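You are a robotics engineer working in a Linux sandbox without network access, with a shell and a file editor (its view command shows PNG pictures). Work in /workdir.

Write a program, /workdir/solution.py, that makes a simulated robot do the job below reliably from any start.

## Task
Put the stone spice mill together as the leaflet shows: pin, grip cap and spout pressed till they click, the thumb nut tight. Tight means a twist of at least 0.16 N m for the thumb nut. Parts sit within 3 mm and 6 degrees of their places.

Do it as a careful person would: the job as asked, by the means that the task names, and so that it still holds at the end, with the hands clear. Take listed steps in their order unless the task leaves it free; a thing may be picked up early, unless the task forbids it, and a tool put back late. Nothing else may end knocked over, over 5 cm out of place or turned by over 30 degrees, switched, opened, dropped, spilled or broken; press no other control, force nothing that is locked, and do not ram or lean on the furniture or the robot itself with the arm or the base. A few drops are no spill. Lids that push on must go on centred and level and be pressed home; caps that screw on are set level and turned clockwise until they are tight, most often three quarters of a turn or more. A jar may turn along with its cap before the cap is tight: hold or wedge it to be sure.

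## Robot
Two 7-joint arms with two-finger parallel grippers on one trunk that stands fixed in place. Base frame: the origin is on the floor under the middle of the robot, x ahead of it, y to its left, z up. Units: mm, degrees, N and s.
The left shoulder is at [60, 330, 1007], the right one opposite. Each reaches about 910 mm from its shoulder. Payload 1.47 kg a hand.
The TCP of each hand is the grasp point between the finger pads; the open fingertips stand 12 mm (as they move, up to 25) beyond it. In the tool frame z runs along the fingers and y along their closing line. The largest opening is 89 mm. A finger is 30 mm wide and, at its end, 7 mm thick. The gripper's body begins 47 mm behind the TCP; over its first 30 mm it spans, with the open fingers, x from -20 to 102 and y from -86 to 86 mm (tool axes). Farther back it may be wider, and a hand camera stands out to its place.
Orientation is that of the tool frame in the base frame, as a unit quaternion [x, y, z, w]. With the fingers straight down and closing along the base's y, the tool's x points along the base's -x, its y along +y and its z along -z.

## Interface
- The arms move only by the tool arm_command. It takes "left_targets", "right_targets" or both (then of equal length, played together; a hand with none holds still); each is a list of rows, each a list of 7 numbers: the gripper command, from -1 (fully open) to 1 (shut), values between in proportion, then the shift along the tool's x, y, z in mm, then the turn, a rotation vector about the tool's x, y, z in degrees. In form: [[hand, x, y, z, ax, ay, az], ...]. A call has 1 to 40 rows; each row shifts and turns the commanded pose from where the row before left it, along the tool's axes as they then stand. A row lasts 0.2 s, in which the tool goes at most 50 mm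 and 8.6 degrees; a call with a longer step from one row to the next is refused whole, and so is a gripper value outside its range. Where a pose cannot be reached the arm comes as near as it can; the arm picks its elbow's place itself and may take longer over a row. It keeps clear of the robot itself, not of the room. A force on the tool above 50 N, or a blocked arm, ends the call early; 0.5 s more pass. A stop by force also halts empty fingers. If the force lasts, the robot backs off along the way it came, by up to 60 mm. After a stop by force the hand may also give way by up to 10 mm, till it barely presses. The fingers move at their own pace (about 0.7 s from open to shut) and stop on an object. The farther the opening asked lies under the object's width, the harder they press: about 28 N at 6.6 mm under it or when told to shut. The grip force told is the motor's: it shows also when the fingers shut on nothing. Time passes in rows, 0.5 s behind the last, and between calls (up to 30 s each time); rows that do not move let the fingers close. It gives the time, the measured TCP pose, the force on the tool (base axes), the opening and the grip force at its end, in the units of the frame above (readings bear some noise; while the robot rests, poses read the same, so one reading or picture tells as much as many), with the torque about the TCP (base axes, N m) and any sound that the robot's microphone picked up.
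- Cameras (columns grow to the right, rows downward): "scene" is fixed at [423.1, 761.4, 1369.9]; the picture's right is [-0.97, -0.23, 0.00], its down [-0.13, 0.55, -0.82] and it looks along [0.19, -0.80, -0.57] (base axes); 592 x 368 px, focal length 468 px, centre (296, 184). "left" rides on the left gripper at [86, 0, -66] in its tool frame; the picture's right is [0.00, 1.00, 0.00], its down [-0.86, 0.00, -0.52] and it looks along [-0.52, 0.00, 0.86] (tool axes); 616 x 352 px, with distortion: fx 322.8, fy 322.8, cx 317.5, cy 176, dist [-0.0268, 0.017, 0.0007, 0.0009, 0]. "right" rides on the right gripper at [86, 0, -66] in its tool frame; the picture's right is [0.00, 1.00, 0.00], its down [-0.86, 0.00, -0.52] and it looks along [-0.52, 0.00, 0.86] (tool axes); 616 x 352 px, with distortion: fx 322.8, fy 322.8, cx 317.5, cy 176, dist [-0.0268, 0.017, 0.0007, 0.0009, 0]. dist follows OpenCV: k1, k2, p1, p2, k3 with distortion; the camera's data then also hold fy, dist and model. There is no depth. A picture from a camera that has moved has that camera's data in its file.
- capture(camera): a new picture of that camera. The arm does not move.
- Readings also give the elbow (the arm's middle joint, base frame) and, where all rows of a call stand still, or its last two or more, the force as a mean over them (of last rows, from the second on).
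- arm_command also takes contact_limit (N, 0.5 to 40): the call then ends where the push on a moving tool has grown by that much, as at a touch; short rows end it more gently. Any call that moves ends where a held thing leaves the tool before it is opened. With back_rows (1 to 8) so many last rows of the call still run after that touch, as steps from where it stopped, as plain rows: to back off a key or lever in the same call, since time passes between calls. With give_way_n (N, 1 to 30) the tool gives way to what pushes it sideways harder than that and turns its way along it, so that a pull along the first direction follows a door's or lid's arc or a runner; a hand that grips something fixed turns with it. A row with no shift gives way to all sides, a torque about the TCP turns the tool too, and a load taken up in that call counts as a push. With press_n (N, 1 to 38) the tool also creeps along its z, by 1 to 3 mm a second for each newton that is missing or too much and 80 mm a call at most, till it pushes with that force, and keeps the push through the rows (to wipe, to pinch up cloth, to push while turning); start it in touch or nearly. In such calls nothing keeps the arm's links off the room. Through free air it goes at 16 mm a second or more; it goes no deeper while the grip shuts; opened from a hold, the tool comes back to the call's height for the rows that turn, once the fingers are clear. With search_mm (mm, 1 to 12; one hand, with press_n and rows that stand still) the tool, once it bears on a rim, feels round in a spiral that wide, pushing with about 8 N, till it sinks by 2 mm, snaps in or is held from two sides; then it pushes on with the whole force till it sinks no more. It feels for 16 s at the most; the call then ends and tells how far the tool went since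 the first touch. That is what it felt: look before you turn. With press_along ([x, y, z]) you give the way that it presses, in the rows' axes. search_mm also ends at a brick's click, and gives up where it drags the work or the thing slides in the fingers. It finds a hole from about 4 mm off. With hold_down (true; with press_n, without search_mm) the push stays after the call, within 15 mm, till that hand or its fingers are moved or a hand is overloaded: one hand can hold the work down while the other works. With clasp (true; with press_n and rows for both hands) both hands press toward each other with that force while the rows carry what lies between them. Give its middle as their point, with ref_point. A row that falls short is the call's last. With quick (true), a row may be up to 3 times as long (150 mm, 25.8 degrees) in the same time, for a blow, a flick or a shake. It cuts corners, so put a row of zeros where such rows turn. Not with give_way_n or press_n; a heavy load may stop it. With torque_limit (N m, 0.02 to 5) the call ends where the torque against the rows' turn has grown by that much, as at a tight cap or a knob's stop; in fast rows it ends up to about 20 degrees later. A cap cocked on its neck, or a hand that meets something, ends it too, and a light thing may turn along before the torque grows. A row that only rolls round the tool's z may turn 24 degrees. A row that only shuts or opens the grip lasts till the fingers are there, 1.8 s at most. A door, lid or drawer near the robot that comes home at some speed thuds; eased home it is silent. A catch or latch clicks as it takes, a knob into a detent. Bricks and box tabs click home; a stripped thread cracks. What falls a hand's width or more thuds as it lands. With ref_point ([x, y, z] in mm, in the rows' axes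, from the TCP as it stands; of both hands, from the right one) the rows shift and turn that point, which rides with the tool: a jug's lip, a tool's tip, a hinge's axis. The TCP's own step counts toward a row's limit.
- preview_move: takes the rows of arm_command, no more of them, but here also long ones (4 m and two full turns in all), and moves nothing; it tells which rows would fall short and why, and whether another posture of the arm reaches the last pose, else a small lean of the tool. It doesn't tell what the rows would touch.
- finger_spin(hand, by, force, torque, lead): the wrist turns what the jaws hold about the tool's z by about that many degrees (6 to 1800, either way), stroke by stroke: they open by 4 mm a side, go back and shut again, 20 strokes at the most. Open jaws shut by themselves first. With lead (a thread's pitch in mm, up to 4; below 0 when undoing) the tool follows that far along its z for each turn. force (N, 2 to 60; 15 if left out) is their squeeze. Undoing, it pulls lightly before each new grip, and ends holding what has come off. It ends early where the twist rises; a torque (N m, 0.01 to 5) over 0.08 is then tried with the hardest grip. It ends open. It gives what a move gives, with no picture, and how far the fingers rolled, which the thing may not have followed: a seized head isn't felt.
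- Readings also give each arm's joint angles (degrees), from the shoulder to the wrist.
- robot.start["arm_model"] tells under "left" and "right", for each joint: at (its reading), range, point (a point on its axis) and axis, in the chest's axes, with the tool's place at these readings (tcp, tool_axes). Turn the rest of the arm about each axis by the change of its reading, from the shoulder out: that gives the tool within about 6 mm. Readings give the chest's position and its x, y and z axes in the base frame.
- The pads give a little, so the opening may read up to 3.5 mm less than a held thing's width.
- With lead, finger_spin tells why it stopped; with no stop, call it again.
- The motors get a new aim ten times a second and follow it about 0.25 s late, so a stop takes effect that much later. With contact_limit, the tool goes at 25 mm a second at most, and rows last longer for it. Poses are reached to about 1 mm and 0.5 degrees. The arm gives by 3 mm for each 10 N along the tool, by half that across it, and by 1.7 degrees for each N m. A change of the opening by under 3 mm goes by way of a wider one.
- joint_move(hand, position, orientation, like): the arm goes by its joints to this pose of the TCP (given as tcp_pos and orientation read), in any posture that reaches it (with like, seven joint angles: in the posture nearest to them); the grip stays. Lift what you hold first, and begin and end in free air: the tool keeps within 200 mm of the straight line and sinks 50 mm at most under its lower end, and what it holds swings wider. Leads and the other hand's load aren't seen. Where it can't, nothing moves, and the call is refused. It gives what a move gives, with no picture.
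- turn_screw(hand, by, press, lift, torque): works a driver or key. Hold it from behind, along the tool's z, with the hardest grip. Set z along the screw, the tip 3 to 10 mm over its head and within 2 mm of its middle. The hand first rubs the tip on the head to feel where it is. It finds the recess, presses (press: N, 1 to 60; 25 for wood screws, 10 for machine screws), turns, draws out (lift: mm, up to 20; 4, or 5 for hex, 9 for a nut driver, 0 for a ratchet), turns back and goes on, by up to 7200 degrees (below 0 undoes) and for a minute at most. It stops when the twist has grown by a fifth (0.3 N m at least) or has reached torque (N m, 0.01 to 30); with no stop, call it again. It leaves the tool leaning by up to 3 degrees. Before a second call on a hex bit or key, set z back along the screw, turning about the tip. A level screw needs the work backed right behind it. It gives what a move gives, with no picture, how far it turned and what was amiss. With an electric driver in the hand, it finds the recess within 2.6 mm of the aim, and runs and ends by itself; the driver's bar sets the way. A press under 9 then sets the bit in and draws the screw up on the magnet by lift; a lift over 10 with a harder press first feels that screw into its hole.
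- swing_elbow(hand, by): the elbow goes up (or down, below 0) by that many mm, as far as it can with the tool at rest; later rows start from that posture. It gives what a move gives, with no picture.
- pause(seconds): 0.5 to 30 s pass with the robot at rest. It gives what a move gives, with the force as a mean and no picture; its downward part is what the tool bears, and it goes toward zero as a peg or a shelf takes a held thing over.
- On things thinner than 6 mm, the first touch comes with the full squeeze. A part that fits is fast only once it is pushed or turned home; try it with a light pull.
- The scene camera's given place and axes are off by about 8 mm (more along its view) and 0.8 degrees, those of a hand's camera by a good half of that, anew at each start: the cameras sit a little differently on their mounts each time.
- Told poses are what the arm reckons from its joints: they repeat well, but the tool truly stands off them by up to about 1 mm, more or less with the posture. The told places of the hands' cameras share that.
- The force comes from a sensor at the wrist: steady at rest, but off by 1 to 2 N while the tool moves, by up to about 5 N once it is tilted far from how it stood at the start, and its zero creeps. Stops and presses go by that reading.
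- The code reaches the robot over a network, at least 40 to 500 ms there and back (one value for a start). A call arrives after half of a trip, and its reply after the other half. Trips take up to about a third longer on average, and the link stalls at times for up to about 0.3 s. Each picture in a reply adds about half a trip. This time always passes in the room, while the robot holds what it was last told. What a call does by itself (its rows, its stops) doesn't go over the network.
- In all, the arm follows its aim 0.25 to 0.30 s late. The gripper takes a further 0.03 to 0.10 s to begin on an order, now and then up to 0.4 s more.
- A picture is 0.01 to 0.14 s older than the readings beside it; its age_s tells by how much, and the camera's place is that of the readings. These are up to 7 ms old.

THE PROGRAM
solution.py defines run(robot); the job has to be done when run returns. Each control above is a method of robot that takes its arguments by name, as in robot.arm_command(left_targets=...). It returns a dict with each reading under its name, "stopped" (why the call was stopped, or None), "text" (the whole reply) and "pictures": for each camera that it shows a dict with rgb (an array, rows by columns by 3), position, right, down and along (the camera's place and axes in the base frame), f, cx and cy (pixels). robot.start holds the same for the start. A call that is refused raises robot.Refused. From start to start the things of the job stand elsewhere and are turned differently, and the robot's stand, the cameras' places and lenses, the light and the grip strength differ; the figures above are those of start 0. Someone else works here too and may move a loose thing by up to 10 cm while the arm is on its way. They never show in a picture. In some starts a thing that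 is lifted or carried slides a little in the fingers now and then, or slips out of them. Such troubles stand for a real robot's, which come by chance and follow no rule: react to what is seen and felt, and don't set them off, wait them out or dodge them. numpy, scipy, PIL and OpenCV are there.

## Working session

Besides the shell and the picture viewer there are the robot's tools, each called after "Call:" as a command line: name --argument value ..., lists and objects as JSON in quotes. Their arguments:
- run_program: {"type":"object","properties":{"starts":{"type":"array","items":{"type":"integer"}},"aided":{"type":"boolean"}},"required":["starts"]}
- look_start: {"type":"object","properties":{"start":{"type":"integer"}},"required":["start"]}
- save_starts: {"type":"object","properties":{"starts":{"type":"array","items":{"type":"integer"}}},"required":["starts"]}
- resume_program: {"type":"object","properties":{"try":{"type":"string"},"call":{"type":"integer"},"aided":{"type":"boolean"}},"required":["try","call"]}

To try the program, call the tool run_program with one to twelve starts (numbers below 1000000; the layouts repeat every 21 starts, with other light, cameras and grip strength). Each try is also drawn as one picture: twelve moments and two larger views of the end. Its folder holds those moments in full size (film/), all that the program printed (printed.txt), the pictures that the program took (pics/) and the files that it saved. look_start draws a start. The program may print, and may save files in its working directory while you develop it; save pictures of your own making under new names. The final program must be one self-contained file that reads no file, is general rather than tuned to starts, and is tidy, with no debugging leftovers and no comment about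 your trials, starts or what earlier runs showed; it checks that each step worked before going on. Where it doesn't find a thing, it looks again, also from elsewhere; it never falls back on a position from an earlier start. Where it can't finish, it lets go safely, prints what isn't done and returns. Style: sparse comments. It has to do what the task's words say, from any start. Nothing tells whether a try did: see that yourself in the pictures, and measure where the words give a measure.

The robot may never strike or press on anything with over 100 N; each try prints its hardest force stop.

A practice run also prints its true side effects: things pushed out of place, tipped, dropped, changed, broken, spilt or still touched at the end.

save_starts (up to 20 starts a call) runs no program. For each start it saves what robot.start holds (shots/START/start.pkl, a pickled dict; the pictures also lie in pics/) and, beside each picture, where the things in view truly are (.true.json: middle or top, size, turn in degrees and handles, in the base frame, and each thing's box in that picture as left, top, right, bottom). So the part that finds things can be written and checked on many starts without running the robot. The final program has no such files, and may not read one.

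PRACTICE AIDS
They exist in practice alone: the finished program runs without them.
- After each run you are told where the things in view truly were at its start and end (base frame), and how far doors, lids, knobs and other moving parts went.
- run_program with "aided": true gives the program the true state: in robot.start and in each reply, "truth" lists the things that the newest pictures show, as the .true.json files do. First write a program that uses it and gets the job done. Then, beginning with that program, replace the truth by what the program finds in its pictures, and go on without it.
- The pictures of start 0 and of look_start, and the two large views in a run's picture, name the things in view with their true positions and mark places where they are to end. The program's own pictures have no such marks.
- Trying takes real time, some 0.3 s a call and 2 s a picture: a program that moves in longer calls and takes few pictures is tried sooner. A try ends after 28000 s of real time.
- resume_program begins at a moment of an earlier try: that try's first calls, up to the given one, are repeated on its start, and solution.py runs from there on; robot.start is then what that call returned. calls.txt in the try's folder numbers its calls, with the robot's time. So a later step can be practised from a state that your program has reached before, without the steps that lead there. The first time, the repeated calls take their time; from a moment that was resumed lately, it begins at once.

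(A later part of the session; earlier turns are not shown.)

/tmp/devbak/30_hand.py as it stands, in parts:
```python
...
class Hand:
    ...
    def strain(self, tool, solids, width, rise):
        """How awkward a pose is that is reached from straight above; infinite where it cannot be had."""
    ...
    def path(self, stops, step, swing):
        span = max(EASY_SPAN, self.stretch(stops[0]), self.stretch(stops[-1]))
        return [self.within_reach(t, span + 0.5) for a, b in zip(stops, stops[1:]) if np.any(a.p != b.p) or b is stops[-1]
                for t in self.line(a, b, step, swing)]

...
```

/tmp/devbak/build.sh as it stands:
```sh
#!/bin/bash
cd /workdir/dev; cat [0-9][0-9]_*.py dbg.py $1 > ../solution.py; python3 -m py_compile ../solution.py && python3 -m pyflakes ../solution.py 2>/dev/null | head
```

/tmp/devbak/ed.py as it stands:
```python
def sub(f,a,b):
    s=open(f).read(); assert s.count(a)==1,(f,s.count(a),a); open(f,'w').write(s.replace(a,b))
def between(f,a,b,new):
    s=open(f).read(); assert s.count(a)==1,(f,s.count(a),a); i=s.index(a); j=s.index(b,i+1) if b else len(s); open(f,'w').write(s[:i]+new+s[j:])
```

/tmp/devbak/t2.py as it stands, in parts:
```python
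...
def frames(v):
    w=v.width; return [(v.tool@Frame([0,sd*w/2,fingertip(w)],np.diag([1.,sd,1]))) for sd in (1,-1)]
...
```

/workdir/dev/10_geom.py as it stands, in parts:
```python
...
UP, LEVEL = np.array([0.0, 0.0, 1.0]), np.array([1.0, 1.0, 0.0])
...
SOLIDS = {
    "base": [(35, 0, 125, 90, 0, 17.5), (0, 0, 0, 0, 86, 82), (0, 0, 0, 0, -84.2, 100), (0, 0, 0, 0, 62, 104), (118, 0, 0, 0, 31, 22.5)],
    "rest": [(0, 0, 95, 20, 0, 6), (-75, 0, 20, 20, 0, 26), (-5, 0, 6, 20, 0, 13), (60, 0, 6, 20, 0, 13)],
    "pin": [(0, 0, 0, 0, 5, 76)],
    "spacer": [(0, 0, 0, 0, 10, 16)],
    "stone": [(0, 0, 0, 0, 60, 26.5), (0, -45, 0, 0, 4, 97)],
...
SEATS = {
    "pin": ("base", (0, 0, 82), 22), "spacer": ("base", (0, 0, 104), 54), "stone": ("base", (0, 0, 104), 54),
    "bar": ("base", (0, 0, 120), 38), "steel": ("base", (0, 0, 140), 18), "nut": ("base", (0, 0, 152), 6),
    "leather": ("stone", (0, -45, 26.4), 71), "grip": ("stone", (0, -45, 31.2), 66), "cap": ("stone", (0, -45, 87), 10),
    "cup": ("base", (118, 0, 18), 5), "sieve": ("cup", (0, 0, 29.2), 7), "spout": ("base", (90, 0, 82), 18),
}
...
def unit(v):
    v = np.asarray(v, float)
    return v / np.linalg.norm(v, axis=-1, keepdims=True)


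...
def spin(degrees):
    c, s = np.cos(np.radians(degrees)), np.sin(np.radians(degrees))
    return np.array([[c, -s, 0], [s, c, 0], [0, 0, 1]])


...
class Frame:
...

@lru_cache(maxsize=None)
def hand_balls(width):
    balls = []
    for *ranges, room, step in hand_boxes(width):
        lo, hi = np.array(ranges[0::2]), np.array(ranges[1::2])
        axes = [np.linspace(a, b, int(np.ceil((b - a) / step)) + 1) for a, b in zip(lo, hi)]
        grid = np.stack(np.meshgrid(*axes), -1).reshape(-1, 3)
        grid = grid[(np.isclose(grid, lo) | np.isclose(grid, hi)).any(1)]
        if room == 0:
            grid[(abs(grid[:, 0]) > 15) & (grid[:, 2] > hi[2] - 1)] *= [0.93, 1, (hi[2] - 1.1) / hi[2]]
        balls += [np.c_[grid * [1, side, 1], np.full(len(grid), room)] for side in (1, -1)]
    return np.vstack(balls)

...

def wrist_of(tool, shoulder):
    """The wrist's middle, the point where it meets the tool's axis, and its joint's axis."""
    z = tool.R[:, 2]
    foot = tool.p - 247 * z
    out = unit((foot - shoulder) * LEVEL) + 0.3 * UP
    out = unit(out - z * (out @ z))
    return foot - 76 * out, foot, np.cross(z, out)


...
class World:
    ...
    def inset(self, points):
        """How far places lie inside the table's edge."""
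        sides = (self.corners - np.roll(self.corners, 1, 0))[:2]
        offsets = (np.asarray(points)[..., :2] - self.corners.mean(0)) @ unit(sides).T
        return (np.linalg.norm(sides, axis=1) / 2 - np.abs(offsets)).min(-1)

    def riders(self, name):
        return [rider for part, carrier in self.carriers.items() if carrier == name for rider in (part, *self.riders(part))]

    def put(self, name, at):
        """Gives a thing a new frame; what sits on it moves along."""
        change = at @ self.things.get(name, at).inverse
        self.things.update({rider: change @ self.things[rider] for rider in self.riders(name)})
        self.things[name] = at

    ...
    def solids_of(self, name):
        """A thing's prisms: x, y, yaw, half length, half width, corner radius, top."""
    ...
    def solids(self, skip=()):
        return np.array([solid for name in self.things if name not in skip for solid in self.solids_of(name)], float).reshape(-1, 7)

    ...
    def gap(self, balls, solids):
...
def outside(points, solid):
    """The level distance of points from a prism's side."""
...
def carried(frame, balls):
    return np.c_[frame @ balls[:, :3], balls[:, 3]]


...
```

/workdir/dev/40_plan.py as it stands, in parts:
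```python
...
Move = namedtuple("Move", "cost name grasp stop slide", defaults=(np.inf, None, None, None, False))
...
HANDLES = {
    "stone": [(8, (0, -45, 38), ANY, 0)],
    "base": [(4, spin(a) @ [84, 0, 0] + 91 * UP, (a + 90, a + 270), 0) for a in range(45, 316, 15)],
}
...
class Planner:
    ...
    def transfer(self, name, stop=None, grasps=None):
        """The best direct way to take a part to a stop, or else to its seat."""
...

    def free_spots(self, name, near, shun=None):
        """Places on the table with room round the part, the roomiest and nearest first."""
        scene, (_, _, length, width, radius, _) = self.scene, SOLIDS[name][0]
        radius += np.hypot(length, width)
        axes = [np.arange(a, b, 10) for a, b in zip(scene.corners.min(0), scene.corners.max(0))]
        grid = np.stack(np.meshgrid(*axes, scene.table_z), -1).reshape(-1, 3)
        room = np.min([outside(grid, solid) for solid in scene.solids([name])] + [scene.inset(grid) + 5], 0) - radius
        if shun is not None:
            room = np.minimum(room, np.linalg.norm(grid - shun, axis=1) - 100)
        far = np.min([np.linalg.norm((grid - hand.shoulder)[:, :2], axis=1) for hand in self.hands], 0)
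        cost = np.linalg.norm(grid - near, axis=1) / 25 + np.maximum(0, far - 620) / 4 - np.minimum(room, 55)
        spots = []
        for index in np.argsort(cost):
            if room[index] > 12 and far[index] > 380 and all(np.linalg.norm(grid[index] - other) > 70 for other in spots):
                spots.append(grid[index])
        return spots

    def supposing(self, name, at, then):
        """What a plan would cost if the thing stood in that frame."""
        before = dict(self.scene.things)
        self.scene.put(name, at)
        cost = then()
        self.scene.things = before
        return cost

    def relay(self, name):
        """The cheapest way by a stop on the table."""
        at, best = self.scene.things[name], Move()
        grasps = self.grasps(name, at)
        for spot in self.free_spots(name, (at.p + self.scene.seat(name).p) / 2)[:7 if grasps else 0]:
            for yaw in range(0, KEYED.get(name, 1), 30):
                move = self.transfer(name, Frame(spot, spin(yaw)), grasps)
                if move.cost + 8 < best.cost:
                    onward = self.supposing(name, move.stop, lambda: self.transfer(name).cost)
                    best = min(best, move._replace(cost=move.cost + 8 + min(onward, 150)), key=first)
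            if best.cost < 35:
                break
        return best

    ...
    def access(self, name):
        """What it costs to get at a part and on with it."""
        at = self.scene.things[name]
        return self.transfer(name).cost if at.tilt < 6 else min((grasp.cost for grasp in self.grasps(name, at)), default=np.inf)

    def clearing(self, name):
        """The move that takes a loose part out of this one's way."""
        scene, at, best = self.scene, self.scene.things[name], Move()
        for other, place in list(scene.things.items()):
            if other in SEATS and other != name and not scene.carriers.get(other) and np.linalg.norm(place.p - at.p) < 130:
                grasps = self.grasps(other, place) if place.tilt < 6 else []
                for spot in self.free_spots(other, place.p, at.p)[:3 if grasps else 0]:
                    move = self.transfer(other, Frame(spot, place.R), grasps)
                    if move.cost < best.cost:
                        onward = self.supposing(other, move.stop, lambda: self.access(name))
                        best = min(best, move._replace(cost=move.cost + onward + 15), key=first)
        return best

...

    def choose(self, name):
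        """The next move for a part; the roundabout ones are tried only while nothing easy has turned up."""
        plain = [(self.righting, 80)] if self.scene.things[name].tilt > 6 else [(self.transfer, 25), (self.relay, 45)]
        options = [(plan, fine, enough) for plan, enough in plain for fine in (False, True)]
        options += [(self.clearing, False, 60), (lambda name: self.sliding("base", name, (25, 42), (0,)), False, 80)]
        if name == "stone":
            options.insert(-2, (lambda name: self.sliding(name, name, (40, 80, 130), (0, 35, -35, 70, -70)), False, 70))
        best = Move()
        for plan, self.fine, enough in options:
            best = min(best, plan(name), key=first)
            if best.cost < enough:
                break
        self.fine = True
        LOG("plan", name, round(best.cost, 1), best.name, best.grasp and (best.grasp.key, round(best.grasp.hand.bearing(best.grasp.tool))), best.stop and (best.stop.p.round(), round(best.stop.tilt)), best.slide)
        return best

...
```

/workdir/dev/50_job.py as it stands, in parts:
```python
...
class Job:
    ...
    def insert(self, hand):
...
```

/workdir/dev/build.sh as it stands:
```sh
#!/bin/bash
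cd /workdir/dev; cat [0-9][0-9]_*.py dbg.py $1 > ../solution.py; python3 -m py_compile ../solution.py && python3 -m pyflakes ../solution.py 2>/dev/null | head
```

```bash
cd /workdir/dev; cat dbg.py; echo ------; cat drop.py; echo -----; cat t13.py; echo ----; cat t21.py; echo ----; cat lg.sh; echo ---; cat lib.py; cat ed.py
```

```text
import pickle as _pk, time as _tm
_N=[0]; _C=[0]; _TR={}; _T=[0.0]; _ON=[True]
_look=Hand.look
def _numbered(h):
    v=_look(h); v.shot=_N[0]-1; return v
Hand.look=_numbered
def NOTE(h,r): h.reply=r; _T[0]=r['time_s']
def TRACE(h, rows, opt):
    r=h.reply; _C[0]+=1
    extra=[l[:110] for l in r['text'].split('\n') if not l.startswith(('time_s','left_','right_','chest','left joints','right joints'))]
    opt={k:v for k,v in opt.items() if k!='press_along'}
    with open('trace.txt','a') as f:
        f.write(f"#{_C[0]} {r['time_s']:.1f} {h.name[0]} n{len(rows)} {opt} p{np.round(h.tool.p,1)} hd{h.tool.heading:.0f} ln{180-h.tool.tilt:.0f} miss{h.miss(h.aim):.1f} F{h.force} T{h.torque} w{h.width} g{r[h.name+'_grip_force']} q{h.joints.round().astype(int).tolist()} {extra}\n")
def LOG(*a):
    if not _ON[0]: return
    with open('trace.txt','a') as f: print('##',*a,file=f)
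    with open('log.txt','a') as f: print(f'{_T[0]:.0f}s #{_C[0]} p{_N[0]-1}',*a,file=f)
NAMES={'spice mill base':'base','top millstone':'stone','brass spacer':'spacer','drive bar':'bar','steel washer':'steel','leather washer':'leather','mill grip':'grip','flour cup':'cup','flour sieve':'sieve','pivot pin':'pin','thumb nut':'nut','grip cap':'cap','flour spout':'spout','parts rest':'rest','spice mill leaflet':'leaflet'}
def from_truth(T):
    out={}
    for t in T:
        n=NAMES.get(t['name'])
        if n:
            f=Frame([*t['centre'][:2],t['foot_top_z'][0]],spin(t['yaw']))
            if n=='base': f=f@Frame([-35,0,0])
            f.true_tilt=t.get('tilt'); f.mid=np.array(t['centre'],float); out[n]=f
    return out
def OFF(name,at):
    t=_TR.get(name)
    return '' if t is None else f'true{(t.p-at.p).round(1)}'+(f' yaw{wrap(t.yaw-at.yaw,KEYED[name]):.1f}' if name in KEYED else '')+(f' tilt{t.true_tilt}' if t.true_tilt else '')
def ERR(W): return {n:round(float(np.linalg.norm(_TR[n].p-a.p)),1) for n,a in W.things.items() if n in _TR and n!='leaflet'}
def SAVE(h,o):
    _C[0]+=1; _TR.update(from_truth(o.get('truth') or []))
    o=dict(o); o['mount']=(h.mount.p,h.mount.R); o['tint']=h.table_tint; W=h.world
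    o['world']=({k:(f.p,f.R) for k,f in W.things.items()},W.corners,W.table_z,dict(W.carriers)); o['held']=h.part and (h.part,h.hold.p,h.hold.R)
    P=dict(o['pictures'][h.name]); P['png']=cv2.imencode('.png',P.pop('rgb'))[1]; o['pictures']={h.name:P}
    o['last']={k:v for k,v in h.reply.items() if k not in('pictures','truth')}
    _pk.dump(o,open(f'p{_N[0]:03d}.pkl','wb')); _N[0]+=1
def XY(view,name,held):
    if name=='stone': f,q=fit_stone(view,held,4,6,())
    else: f=refine([view],name,held,[1.5,1.5,0,0,0,2*(name in KEYED)]); q=judge([view],name,f)[0]
    return f'xy{(f.p-held.p)[:2].round(1)} {q:.2f}'
def SHOT(v): return v.shot
def WHERE(job,name): return ''
def POSE(name,at):
    t=_TR.get(name)
    return '' if t is None or not hasattr(t,'mid') else f'true d{(t.mid-at@((SHAPES[name].low+SHAPES[name].high)/2)).round(1)} tilt{t.true_tilt}'
------

import random as _rnd
_DROPPED=set(); _R=_rnd.Random(); _travel=Hand.travel; _assemble=Job.assemble; _P=[DROP_P]
def _dropping(self,goal):
    if self.part and self.part not in _DROPPED:
        _DROPPED.add(self.part)
        if _R.random()<_P[0]:
            poses=self.path(self.route(goal),25,7); k=max(1,int(len(poses)*_R.uniform(*DROP_AT))); self.parked=False
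            rows=[]; a=self.aim; g=1.0
            for i,t in enumerate(poses[:k+2]):
                if i==k-1: g=float(1-2*(self.span+9)/FULL_OPEN)
                sh,sw=a.R.T@(t.p-a.p),turn_of(a.R.T@t.R); c=int(max(1,np.ceil(np.linalg.norm(sh)/45),np.ceil(np.linalg.norm(sw)/8.4)))
                rows+=[[g,*map(float,turn(sw*j/c).T@sh/c),*map(float,sw/c)] for j in range(c)]; a=t
            rows+=[[g]+STILL]*3
            for i in range(0,len(rows),40):
                self.note(self.robot.arm_command(**{f"{self.name}_targets": rows[i:i+40]})); TRACE(self,rows[i:i+40],{'drop':1})
                if self.stopped: break
            self.aim=self.tool; name,self.part=self.part,None; self.world.last_seen[name]=self.tool.p; self.asked=self.span+9
            LOG('DROP',name,k,len(poses),(poses[k-1].p-[0,0,730]).round())
            raise Trouble('test drop')
    return _travel(self,goal)
Hand.travel=_dropping
def _all(self):
    _R.seed(int(abs(self.robot.start['left_tcp_pos'][0]*1000+self.robot.start['pictures']['left']['f']*1e5))+DROP_SEED)
    for _ in range(4):
        try: return _assemble(self)
        except Trouble as t:
            name=next(n for n in SEATS if n not in self.done); LOG('GIVEUP',name,t)
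            if name in ('pin','stone'): raise
            self.done.add(name)
            if name=='cup': self.done.add('sieve')
            with suppress(Trouble): self.recover()
Job.assemble=_all
-----
from pw import *
from map import truth_of
import glob
def anyworld(s):
    if os.path.exists(f'/tmp/sv{s}.pkl'): return pworld(s)[:2]
    f=sorted(glob.glob(f'../runs/0*_start{s}/p010.pkl'))
    if f: W=pic(int(f[-1].split('/')[2][:3]),s,10)[1]; W.carriers={}; W.things.update({n:a for n,a in truth_of(s).items() if n!='leaflet'})
    else:
        W=Scene(730); T=truth_of(s); W.things={n:a for n,a in T.items() if n!='leaflet'}; W0=pworld(15 if s in('7','17') else 0)[0]; W.corners=W0.corners; W.things['leaflet']=W0.things['leaflet']
        if 'rest' not in T: W.things['rest']=Frame([0,0,730],spin(Frame(R=np.eye(3)).yaw+np.degrees(np.arctan2(*(T['leather'].p-T['pin'].p)[1::-1])))); W.things['rest'].p[:2]=(T['steel'].p+W.things['rest'].R@[5,0,0])[:2]
    W.table_z=730
    return W,Planner(W,[PH(n,W) for n in ('left','right')])
if __name__=='__main__':
  for s in sys.argv[1:]:
    W,P=anyworld(s); out=f'{s}: '; t00=time.time()
    for n in SEATS:
        t0=time.time()
        for k in range(4):
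            m=P.choose(n)
            if m.grasp is None: out+=f'{n} FAIL'; break
            if m.cost>22 or m.stop: out+=f'{m.name} {m.cost:.0f} {m.grasp.key} b{m.grasp.hand.bearing(m.grasp.tool):.0f}'.replace("'",'')
            if m.stop is None: break
            out+=f' {"SLIDE" if m.slide else "to"} {(m.stop.p-W.things[m.name].p)[:2].round()} y{wrap(m.stop.yaw-W.things[m.name].yaw):.0f} THEN '; W.put(m.name,m.stop)
        out+=f' ({time.time()-t0:.0f}s)'*(time.time()-t0>4)+' | '
        W.things[n]=W.seat(n); W.carriers[n]=SEATS[n][0]
        if n=='nut': h,l,a,b=P.strokes(W.seat(n).p+5*UP); out+=f'strokes {h.name[0]} L{l} {a-b:.0f} | '; W.things[n]=W.seat(n)-7.5*UP
    print(out,f'{time.time()-t00:.0f}s',flush=True)
----
from t13 import *
W,P=anyworld('10'); W.things['pin']=W.seat('pin'); W.carriers['pin']='base'; at=W.things['spacer']; base=W.things['base']
print(at.p,base.p,base.yaw)
def best(shift):
    W.put('base',base+np.array([*shift,0])); out=[]
    sol=W.solids()
    for h in P.hands:
        for z in (3.5,8):
            for lean in range(10,66,3):
                for hd in range(-110,111,4):
                    t=grasp_at(at@[0,0,z],19.5,hd,lean); s=max(h.stretch(t),h.stretch(t+22*UP))
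                    if s<690:
                        g=W.gap(h.balls(t,19.5+10),sol)
                        if g>0: out.append((round(s),h.name,z,lean,hd,round(g,1)))
    return sorted(out)[:3]
for sh in [(0,0),(-42,0),(-30,30),(0,42),(0,-42),(-30,-30),(-70,0),(-60,-60),(0,-90),(-100,0),(0,70)]: print(sh,best(sh),flush=True)
----
#!/bin/bash
# lg.sh run start pattern lines
sed 's/np.float64//g; s/array//g; s/  */ /g; s/\[ /[/g' /workdir/runs/$1_start$2/log.txt | grep -v " p9 find\|mill found\| mill \[" | grep -A$4 -m1 "$3" | cut -d' ' -f3- | cut -c1-130
---
import os,glob,pickle,json,sys,time
_d=os.path.dirname(os.path.abspath(__file__))
for _f in sorted(glob.glob(_d+'/[0-9][0-9]_*.py')): exec(compile(open(_f).read(),_f,'exec'))
exec(open(_d+'/dbg.py').read())
from off import show
_ON[0]=False
np.set_printoptions(precision=2,suppress=True,linewidth=170)
NOMINAL=Frame([86,0,-66],Rotation.from_matrix(np.array([[0,1,0],[-0.8563,0,-0.5165],[-0.5165,0,0.8563]]).T).as_matrix())
BA=json.load(open(_d+'/ba.json'))
try: CAL=json.load(open(_d+'/cal.json'))
except Exception: CAL=BA
class FH:
    def __init__(s,name,cal=None):
        s.name=name; s.part=None; s.mount=NOMINAL if cal is None else NOMINAL@Frame(cal[3:6],turn(cal[:3]))
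def load(f,hand=None,own=False):
    f=sorted(glob.glob(f))[0]; o=pickle.load(open(f,'rb')); n=list(o['pictures'])[0]; P=dict(o['pictures'][n]); P['rgb']=cv2.imdecode(P['png'],1)
    s=f.split('start')[1].split('/')[0]; h=hand or FH(n,CAL.get(s+n)); l=o['last']
    if own or (hand is None and s+n not in CAL): h.mount=Frame(*o['mount'])
    h.tool=Frame(l[n+'_tcp_pos'],Rotation.from_quat(l[n+'_orientation']).as_matrix()); h.width=float(l[n+'_gripper_width'])
    v=View(P,h); v.truth=from_truth(o.get('truth',[])); v.o=o; v.file=f; return v
def draw(v,items,sc=2,box=None,gamma=.8):
    im=(255*(v.rgb[...,::-1]/255)**gamma).astype(np.uint8); uvs=[]
    for it in items:
        uvs.append(it if isinstance(it,np.ndarray) else v.project(it[1]@v.outline(*it)[0]))
    if box is None: x0,y0,x1,y1=0,0,*v.size
    else:
        c=np.vstack(uvs[:1]); c=(c.min(0)+c.max(0))/2 if len(c) else v.size/2
        x0,y0=np.clip(np.round(c-box).astype(int),0,np.maximum(v.size-2*box,0)); x1,y1=x0+2*box,y0+2*box
    im=cv2.resize(im[y0:y1,x0:x1],None,fx=sc,fy=sc,interpolation=cv2.INTER_CUBIC)
    for k,uv in enumerate(uvs):
        for u in np.round((uv-[x0,y0]+.5)*sc-.5).astype(int):
            if 0<=u[0]<im.shape[1]-1 and 0<=u[1]<im.shape[0]-1: im[u[1]:u[1]+2,u[0]:u[0]+2]=[(0,255,0),(255,0,255),(255,255,0),(0,0,255)][k%4]
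    return im
def pic(run,s,k):
    """A saved picture of a job run, with the world as the program knew it."""
    f=glob.glob(f'/workdir/runs/{run:03d}_start{s}/p{k:03d}.pkl')[0]; v=load(f,own=True); o=v.o; v.hand.table_tint=o['tint']
    th,c,z,car=o['world']; W=Scene(z); W.corners=c; W.things={n:Frame(*x) for n,x in th.items()}; W.carriers=dict(car)
    v.held=o['held'] and (o['held'][0],v.tool@Frame(*o['held'][1:])); return v,W
TR=_TR
def sub(f,a,b):
    s=open(f).read(); assert s.count(a)==1,(f,s.count(a),a); open(f,'w').write(s.replace(a,b))
def between(f,a,b,new):
    s=open(f).read(); assert s.count(a)==1,(f,s.count(a),a); i=s.index(a); j=s.index(b,i+1) if b else len(s); open(f,'w').write(s[:i]+new+s[j:])
```

```bash
cd /workdir/dev; cat pw.py; cat > /tmp/e.py <<'EOF'
import sys; sys.path.insert(0,'/workdir/dev')
from ed import *
f='/workdir/dev/40_plan.py'
sub(f,'''    def free_spots(self, name, near, shun=None):''','''    def free_spots(self, name, near, shun=()):''')
sub(f,'''        room = np.min([outside(grid, solid) for solid in scene.solids([name])] + [scene.inset(grid) + 5], 0) - radius
        if shun is not None:
            room = np.minimum(room, np.linalg.norm(grid - shun, axis=1) - 100)
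''','''        room = np.min([outside(grid, solid) for solid in (*scene.solids([name]), *shun)] + [scene.inset(grid) + 5], 0) - radius
''')
between(f,'''    def supposing(self''','''    def relay(self''','''    def supposing(self, name, at, then, without=()):
        """What a plan would give if the thing stood in that frame, and some others were gone."""
        before = self.scene.things
        self.scene.things = {other: place for other, place in before.items() if other not in without}
        self.scene.put(name, at)
        result = then()
        self.scene.things = before
        return result

''')
between(f,'''    def clearing(self''','''    def choose(self''','''    def movable(self, name):
        """The other parts that stand free on the table."""
        return [other for other, at in self.scene.things.items()
                if other in SEATS and other != name and at.tilt < 6 and not self.scene.carriers.get(other)]

    def aside(self, other, name, shun=()):
        """The best move of one part to a spot that is well away from another, and clear of the shunned solids."""
        at, keep_free = self.scene.things[other], (*self.scene.things[name].p[:2], 0, 0, 0, 75, 0)
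        grasps = self.grasps(other, at)
        spots = self.free_spots(other, at.p, [keep_free, *shun])[:3 if grasps else 0]
        return min((self.transfer(other, Frame(spot, at.R), grasps) for spot in spots), key=first, default=Move())

    def clearing(self, name):
        """The move that takes a loose part out of this one's way."""
        things, now, best = self.scene.things, self.access(name), Move()
        for other in self.movable(name):
            if np.linalg.norm(things[other].p - things[name].p) < 130 and (move := self.aside(other, name)).cost < best.cost:
                onward = self.supposing(other, move.stop, lambda: self.access(name))
                if onward < now - 10:
                    best = min(best, move._replace(cost=move.cost + onward + 15), key=first)
        return best

    def in_way(self, thing, way):
        """The things that the stone or the mill would meet as it slides through these frames."""
        scene, balls = self.scene, part_balls(thing)
        rim = balls[balls[:, 2] > 0] * [1, 1, 0, 0] + [0, 0, 3, 0]
        others = {other: np.array(scene.solids_of(other)) for other in scene.things if other not in (thing, *scene.riders(thing))}
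        gaps = {other: [scene.gap(carried(at, rim), solids) for at in way] for other, solids in others.items()}
        return [other for other, (now, *later) in gaps.items() if min(later) < min(now, 2.5) - 0.5]

    def sliding(self, thing, name, distances, turns):
        """The slide of the stone or the mill that best brings a part within reach, or the move that makes way for it."""
        scene, at, now, best = self.scene, self.scene.things[thing], self.access(name), Move()
        grasps = self.grasps(thing, at, HANDLES[thing])[:40]
        for distance, angle, direction in product(distances, turns, range(0, 360, 30)):
            way = [Frame(at.p + t * distance * spin(direction)[:, 0], spin(t * angle) @ at.R) for t in (0, 0.25, 0.5, 0.75, 1, 1.1)]
            stop, blockers = way[4], self.in_way(thing, way)
            if scene.inset(way[-1].p) < 60 or not set(blockers) <= set(self.movable(name)):
                continue
            others = scene.solids([thing, *scene.riders(thing), *blockers])
            for grasp in grasps:
                pull = unit((stop @ grasp.point - at @ grasp.point) * LEVEL) @ unit((at @ grasp.point - at.p) * LEVEL)
                cost = (grasp.cost + grasp.hand.strain(stop @ at.inverse @ grasp.tool, others, grasp.opening, 70)
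                        + distance / 10 + abs(angle) / 5 + 8 * (1 - pull) + 12 * len(blockers) + 20)
                if cost < best.cost:
                    onward = self.supposing(thing, stop, lambda: self.access(name), blockers)
                    if onward < now - 10 and cost + onward < best.cost:
                        swept = [solid for frame in way for solid in self.supposing(thing, frame, lambda: scene.solids_of(thing))]
                        move = self.aside(blockers[0], name, swept) if blockers else Move(0, thing, grasp, stop, True)
                        best = move._replace(cost=cost + onward) if move.grasp else best
                    break
        return best

''')
sub(f,'''self.sliding("base", name, (25, 42), (0,))''','''self.sliding("base", name, (40, 85), (0,))''')
f='/workdir/dev/10_geom.py'
between(f,'''@lru_cache(maxsize=None)
def part_balls''','''def wrist_of''','''@lru_cache(maxsize=None)
def part_balls(name):
    rings = []
    for x, y, hx, hy, r, top in SOLIDS[name]:
        r, a = abs(r), np.radians(np.arange(5, 360, 10 if abs(r) > 20 else 30))
        corners = np.array([(hx, hy), (-hx, hy), (-hx, -hy), (hx, -hy)])
        ring = r * np.c_[np.cos(a), np.sin(a)] if r else np.vstack([corners, *map(stations, corners, np.roll(corners, 1, 0), [10] * 4)])
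        rings += [np.c_[ring + [x, y], np.full(len(ring), z), np.full(len(ring), 5)] for z in (-8, top)]
    return np.vstack(rings)


''')
EOF
python3 /tmp/e.py; export OMP_NUM_THREADS=1; timeout 550 python3 t13.py 10
```

```text
from sv import *
class PH(Hand):
    def __init__(s,n,W):
        s.name,s.world=n,W; s.side=1 if n=='left' else -1; s.shoulder=np.array([60,330*s.side,1007.]); s.part=None; s.parked=False
def pworld(s,upto=None):
    W,H,V,T=world(s); lf=W.things['leaflet']; W.things=dict(T); W.things['leaflet']=lf; W.table_z=730
    for n in SEATS:
        if n==upto or upto is None: break
        W.things[n]=W.seat(n)-(7.5*UP if n=='nut' else 0)
    return W,Planner(W,[PH(n,W) for n in ('left','right')]),V
10:  | sieve 75 (right, 0, 14, 0) b-7 to [  9. -90.] y0 THEN base 63 (left, 8, 14, 435) b3 SLIDE [-85.   0.] y0 THEN  (24s) |  |  |  |  | strokes l L0 115 |  |  |  |  |  |  |  33s
```

```bash
cd /workdir/dev; export OMP_NUM_THREADS=1; (timeout 560 python3 t13.py 0 1 2 3 4 5 6 7 8 9 > /tmp/a.txt 2>&1 &) ; timeout 560 python3 t13.py 11 12 13 14 15 16 17 18 19 20 > /tmp/b.txt 2>&1; sleep 5; cat /tmp/a.txt /tmp/b.txt | sed 's/ |  */|/g; s/||*/|/g' | cut -c1-330
```

```text
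0: | | | strokes l L0 110| | | |10s
1: | |bar 25 (left, 1, 35, 270) b57 to [ 92. 219.] y-22 THEN | |strokes r L18 95| | | |13s
2: | | | strokes l L0 115| | | |11s
3: | | | strokes l L18 95| | | |12s
4: | stone 14 (left, 0, 14, 180) b-41 to [  1. -54.] y131 THEN  (4s)| | strokes l L24 80| | | spout 18 (right, 0, 14, 0) b-26 to [-25.  15.] y131 THEN  (7s)|21s
5: | | | strokes l L6 100| | | |9s
6: | | | strokes l L12 100| | | |10s
7: | stone 37 (left, 0, 28, 105) b-6 SLIDE [-69.  40.] y0 THEN  (4s)| | strokes l L12 105| | | |15s
11: | | | strokes r L6 105| | | |11s
12: | | | strokes l L0 110| | | |11s
13: | stone 52 (left, 0, 28, 285) b-0 SLIDE [  0. -40.] y35 THEN  (4s)| | strokes l L30 130| | | |15s
14: | | | strokes l L12 105| | | |10s
15: | | | strokes l L0 110| | | |14s
16: | | | strokes l L0 110| | | |12s
17: | stone 37 (left, 0, 28, 105) b-3 SLIDE [-69.  40.] y0 THEN | | strokes l L18 90| | | |15s
18: | | | strokes l L0 110| | | |9s
19: | | | strokes l L12 105| | | |9s
20: | | | strokes l L18 95| | | |10s
```

```bash
cd /workdir/dev; ./build.sh; mkdir -p old/v19; cp [0-9]*.py dbg.py old/v19/
```

```text
(no output)
```

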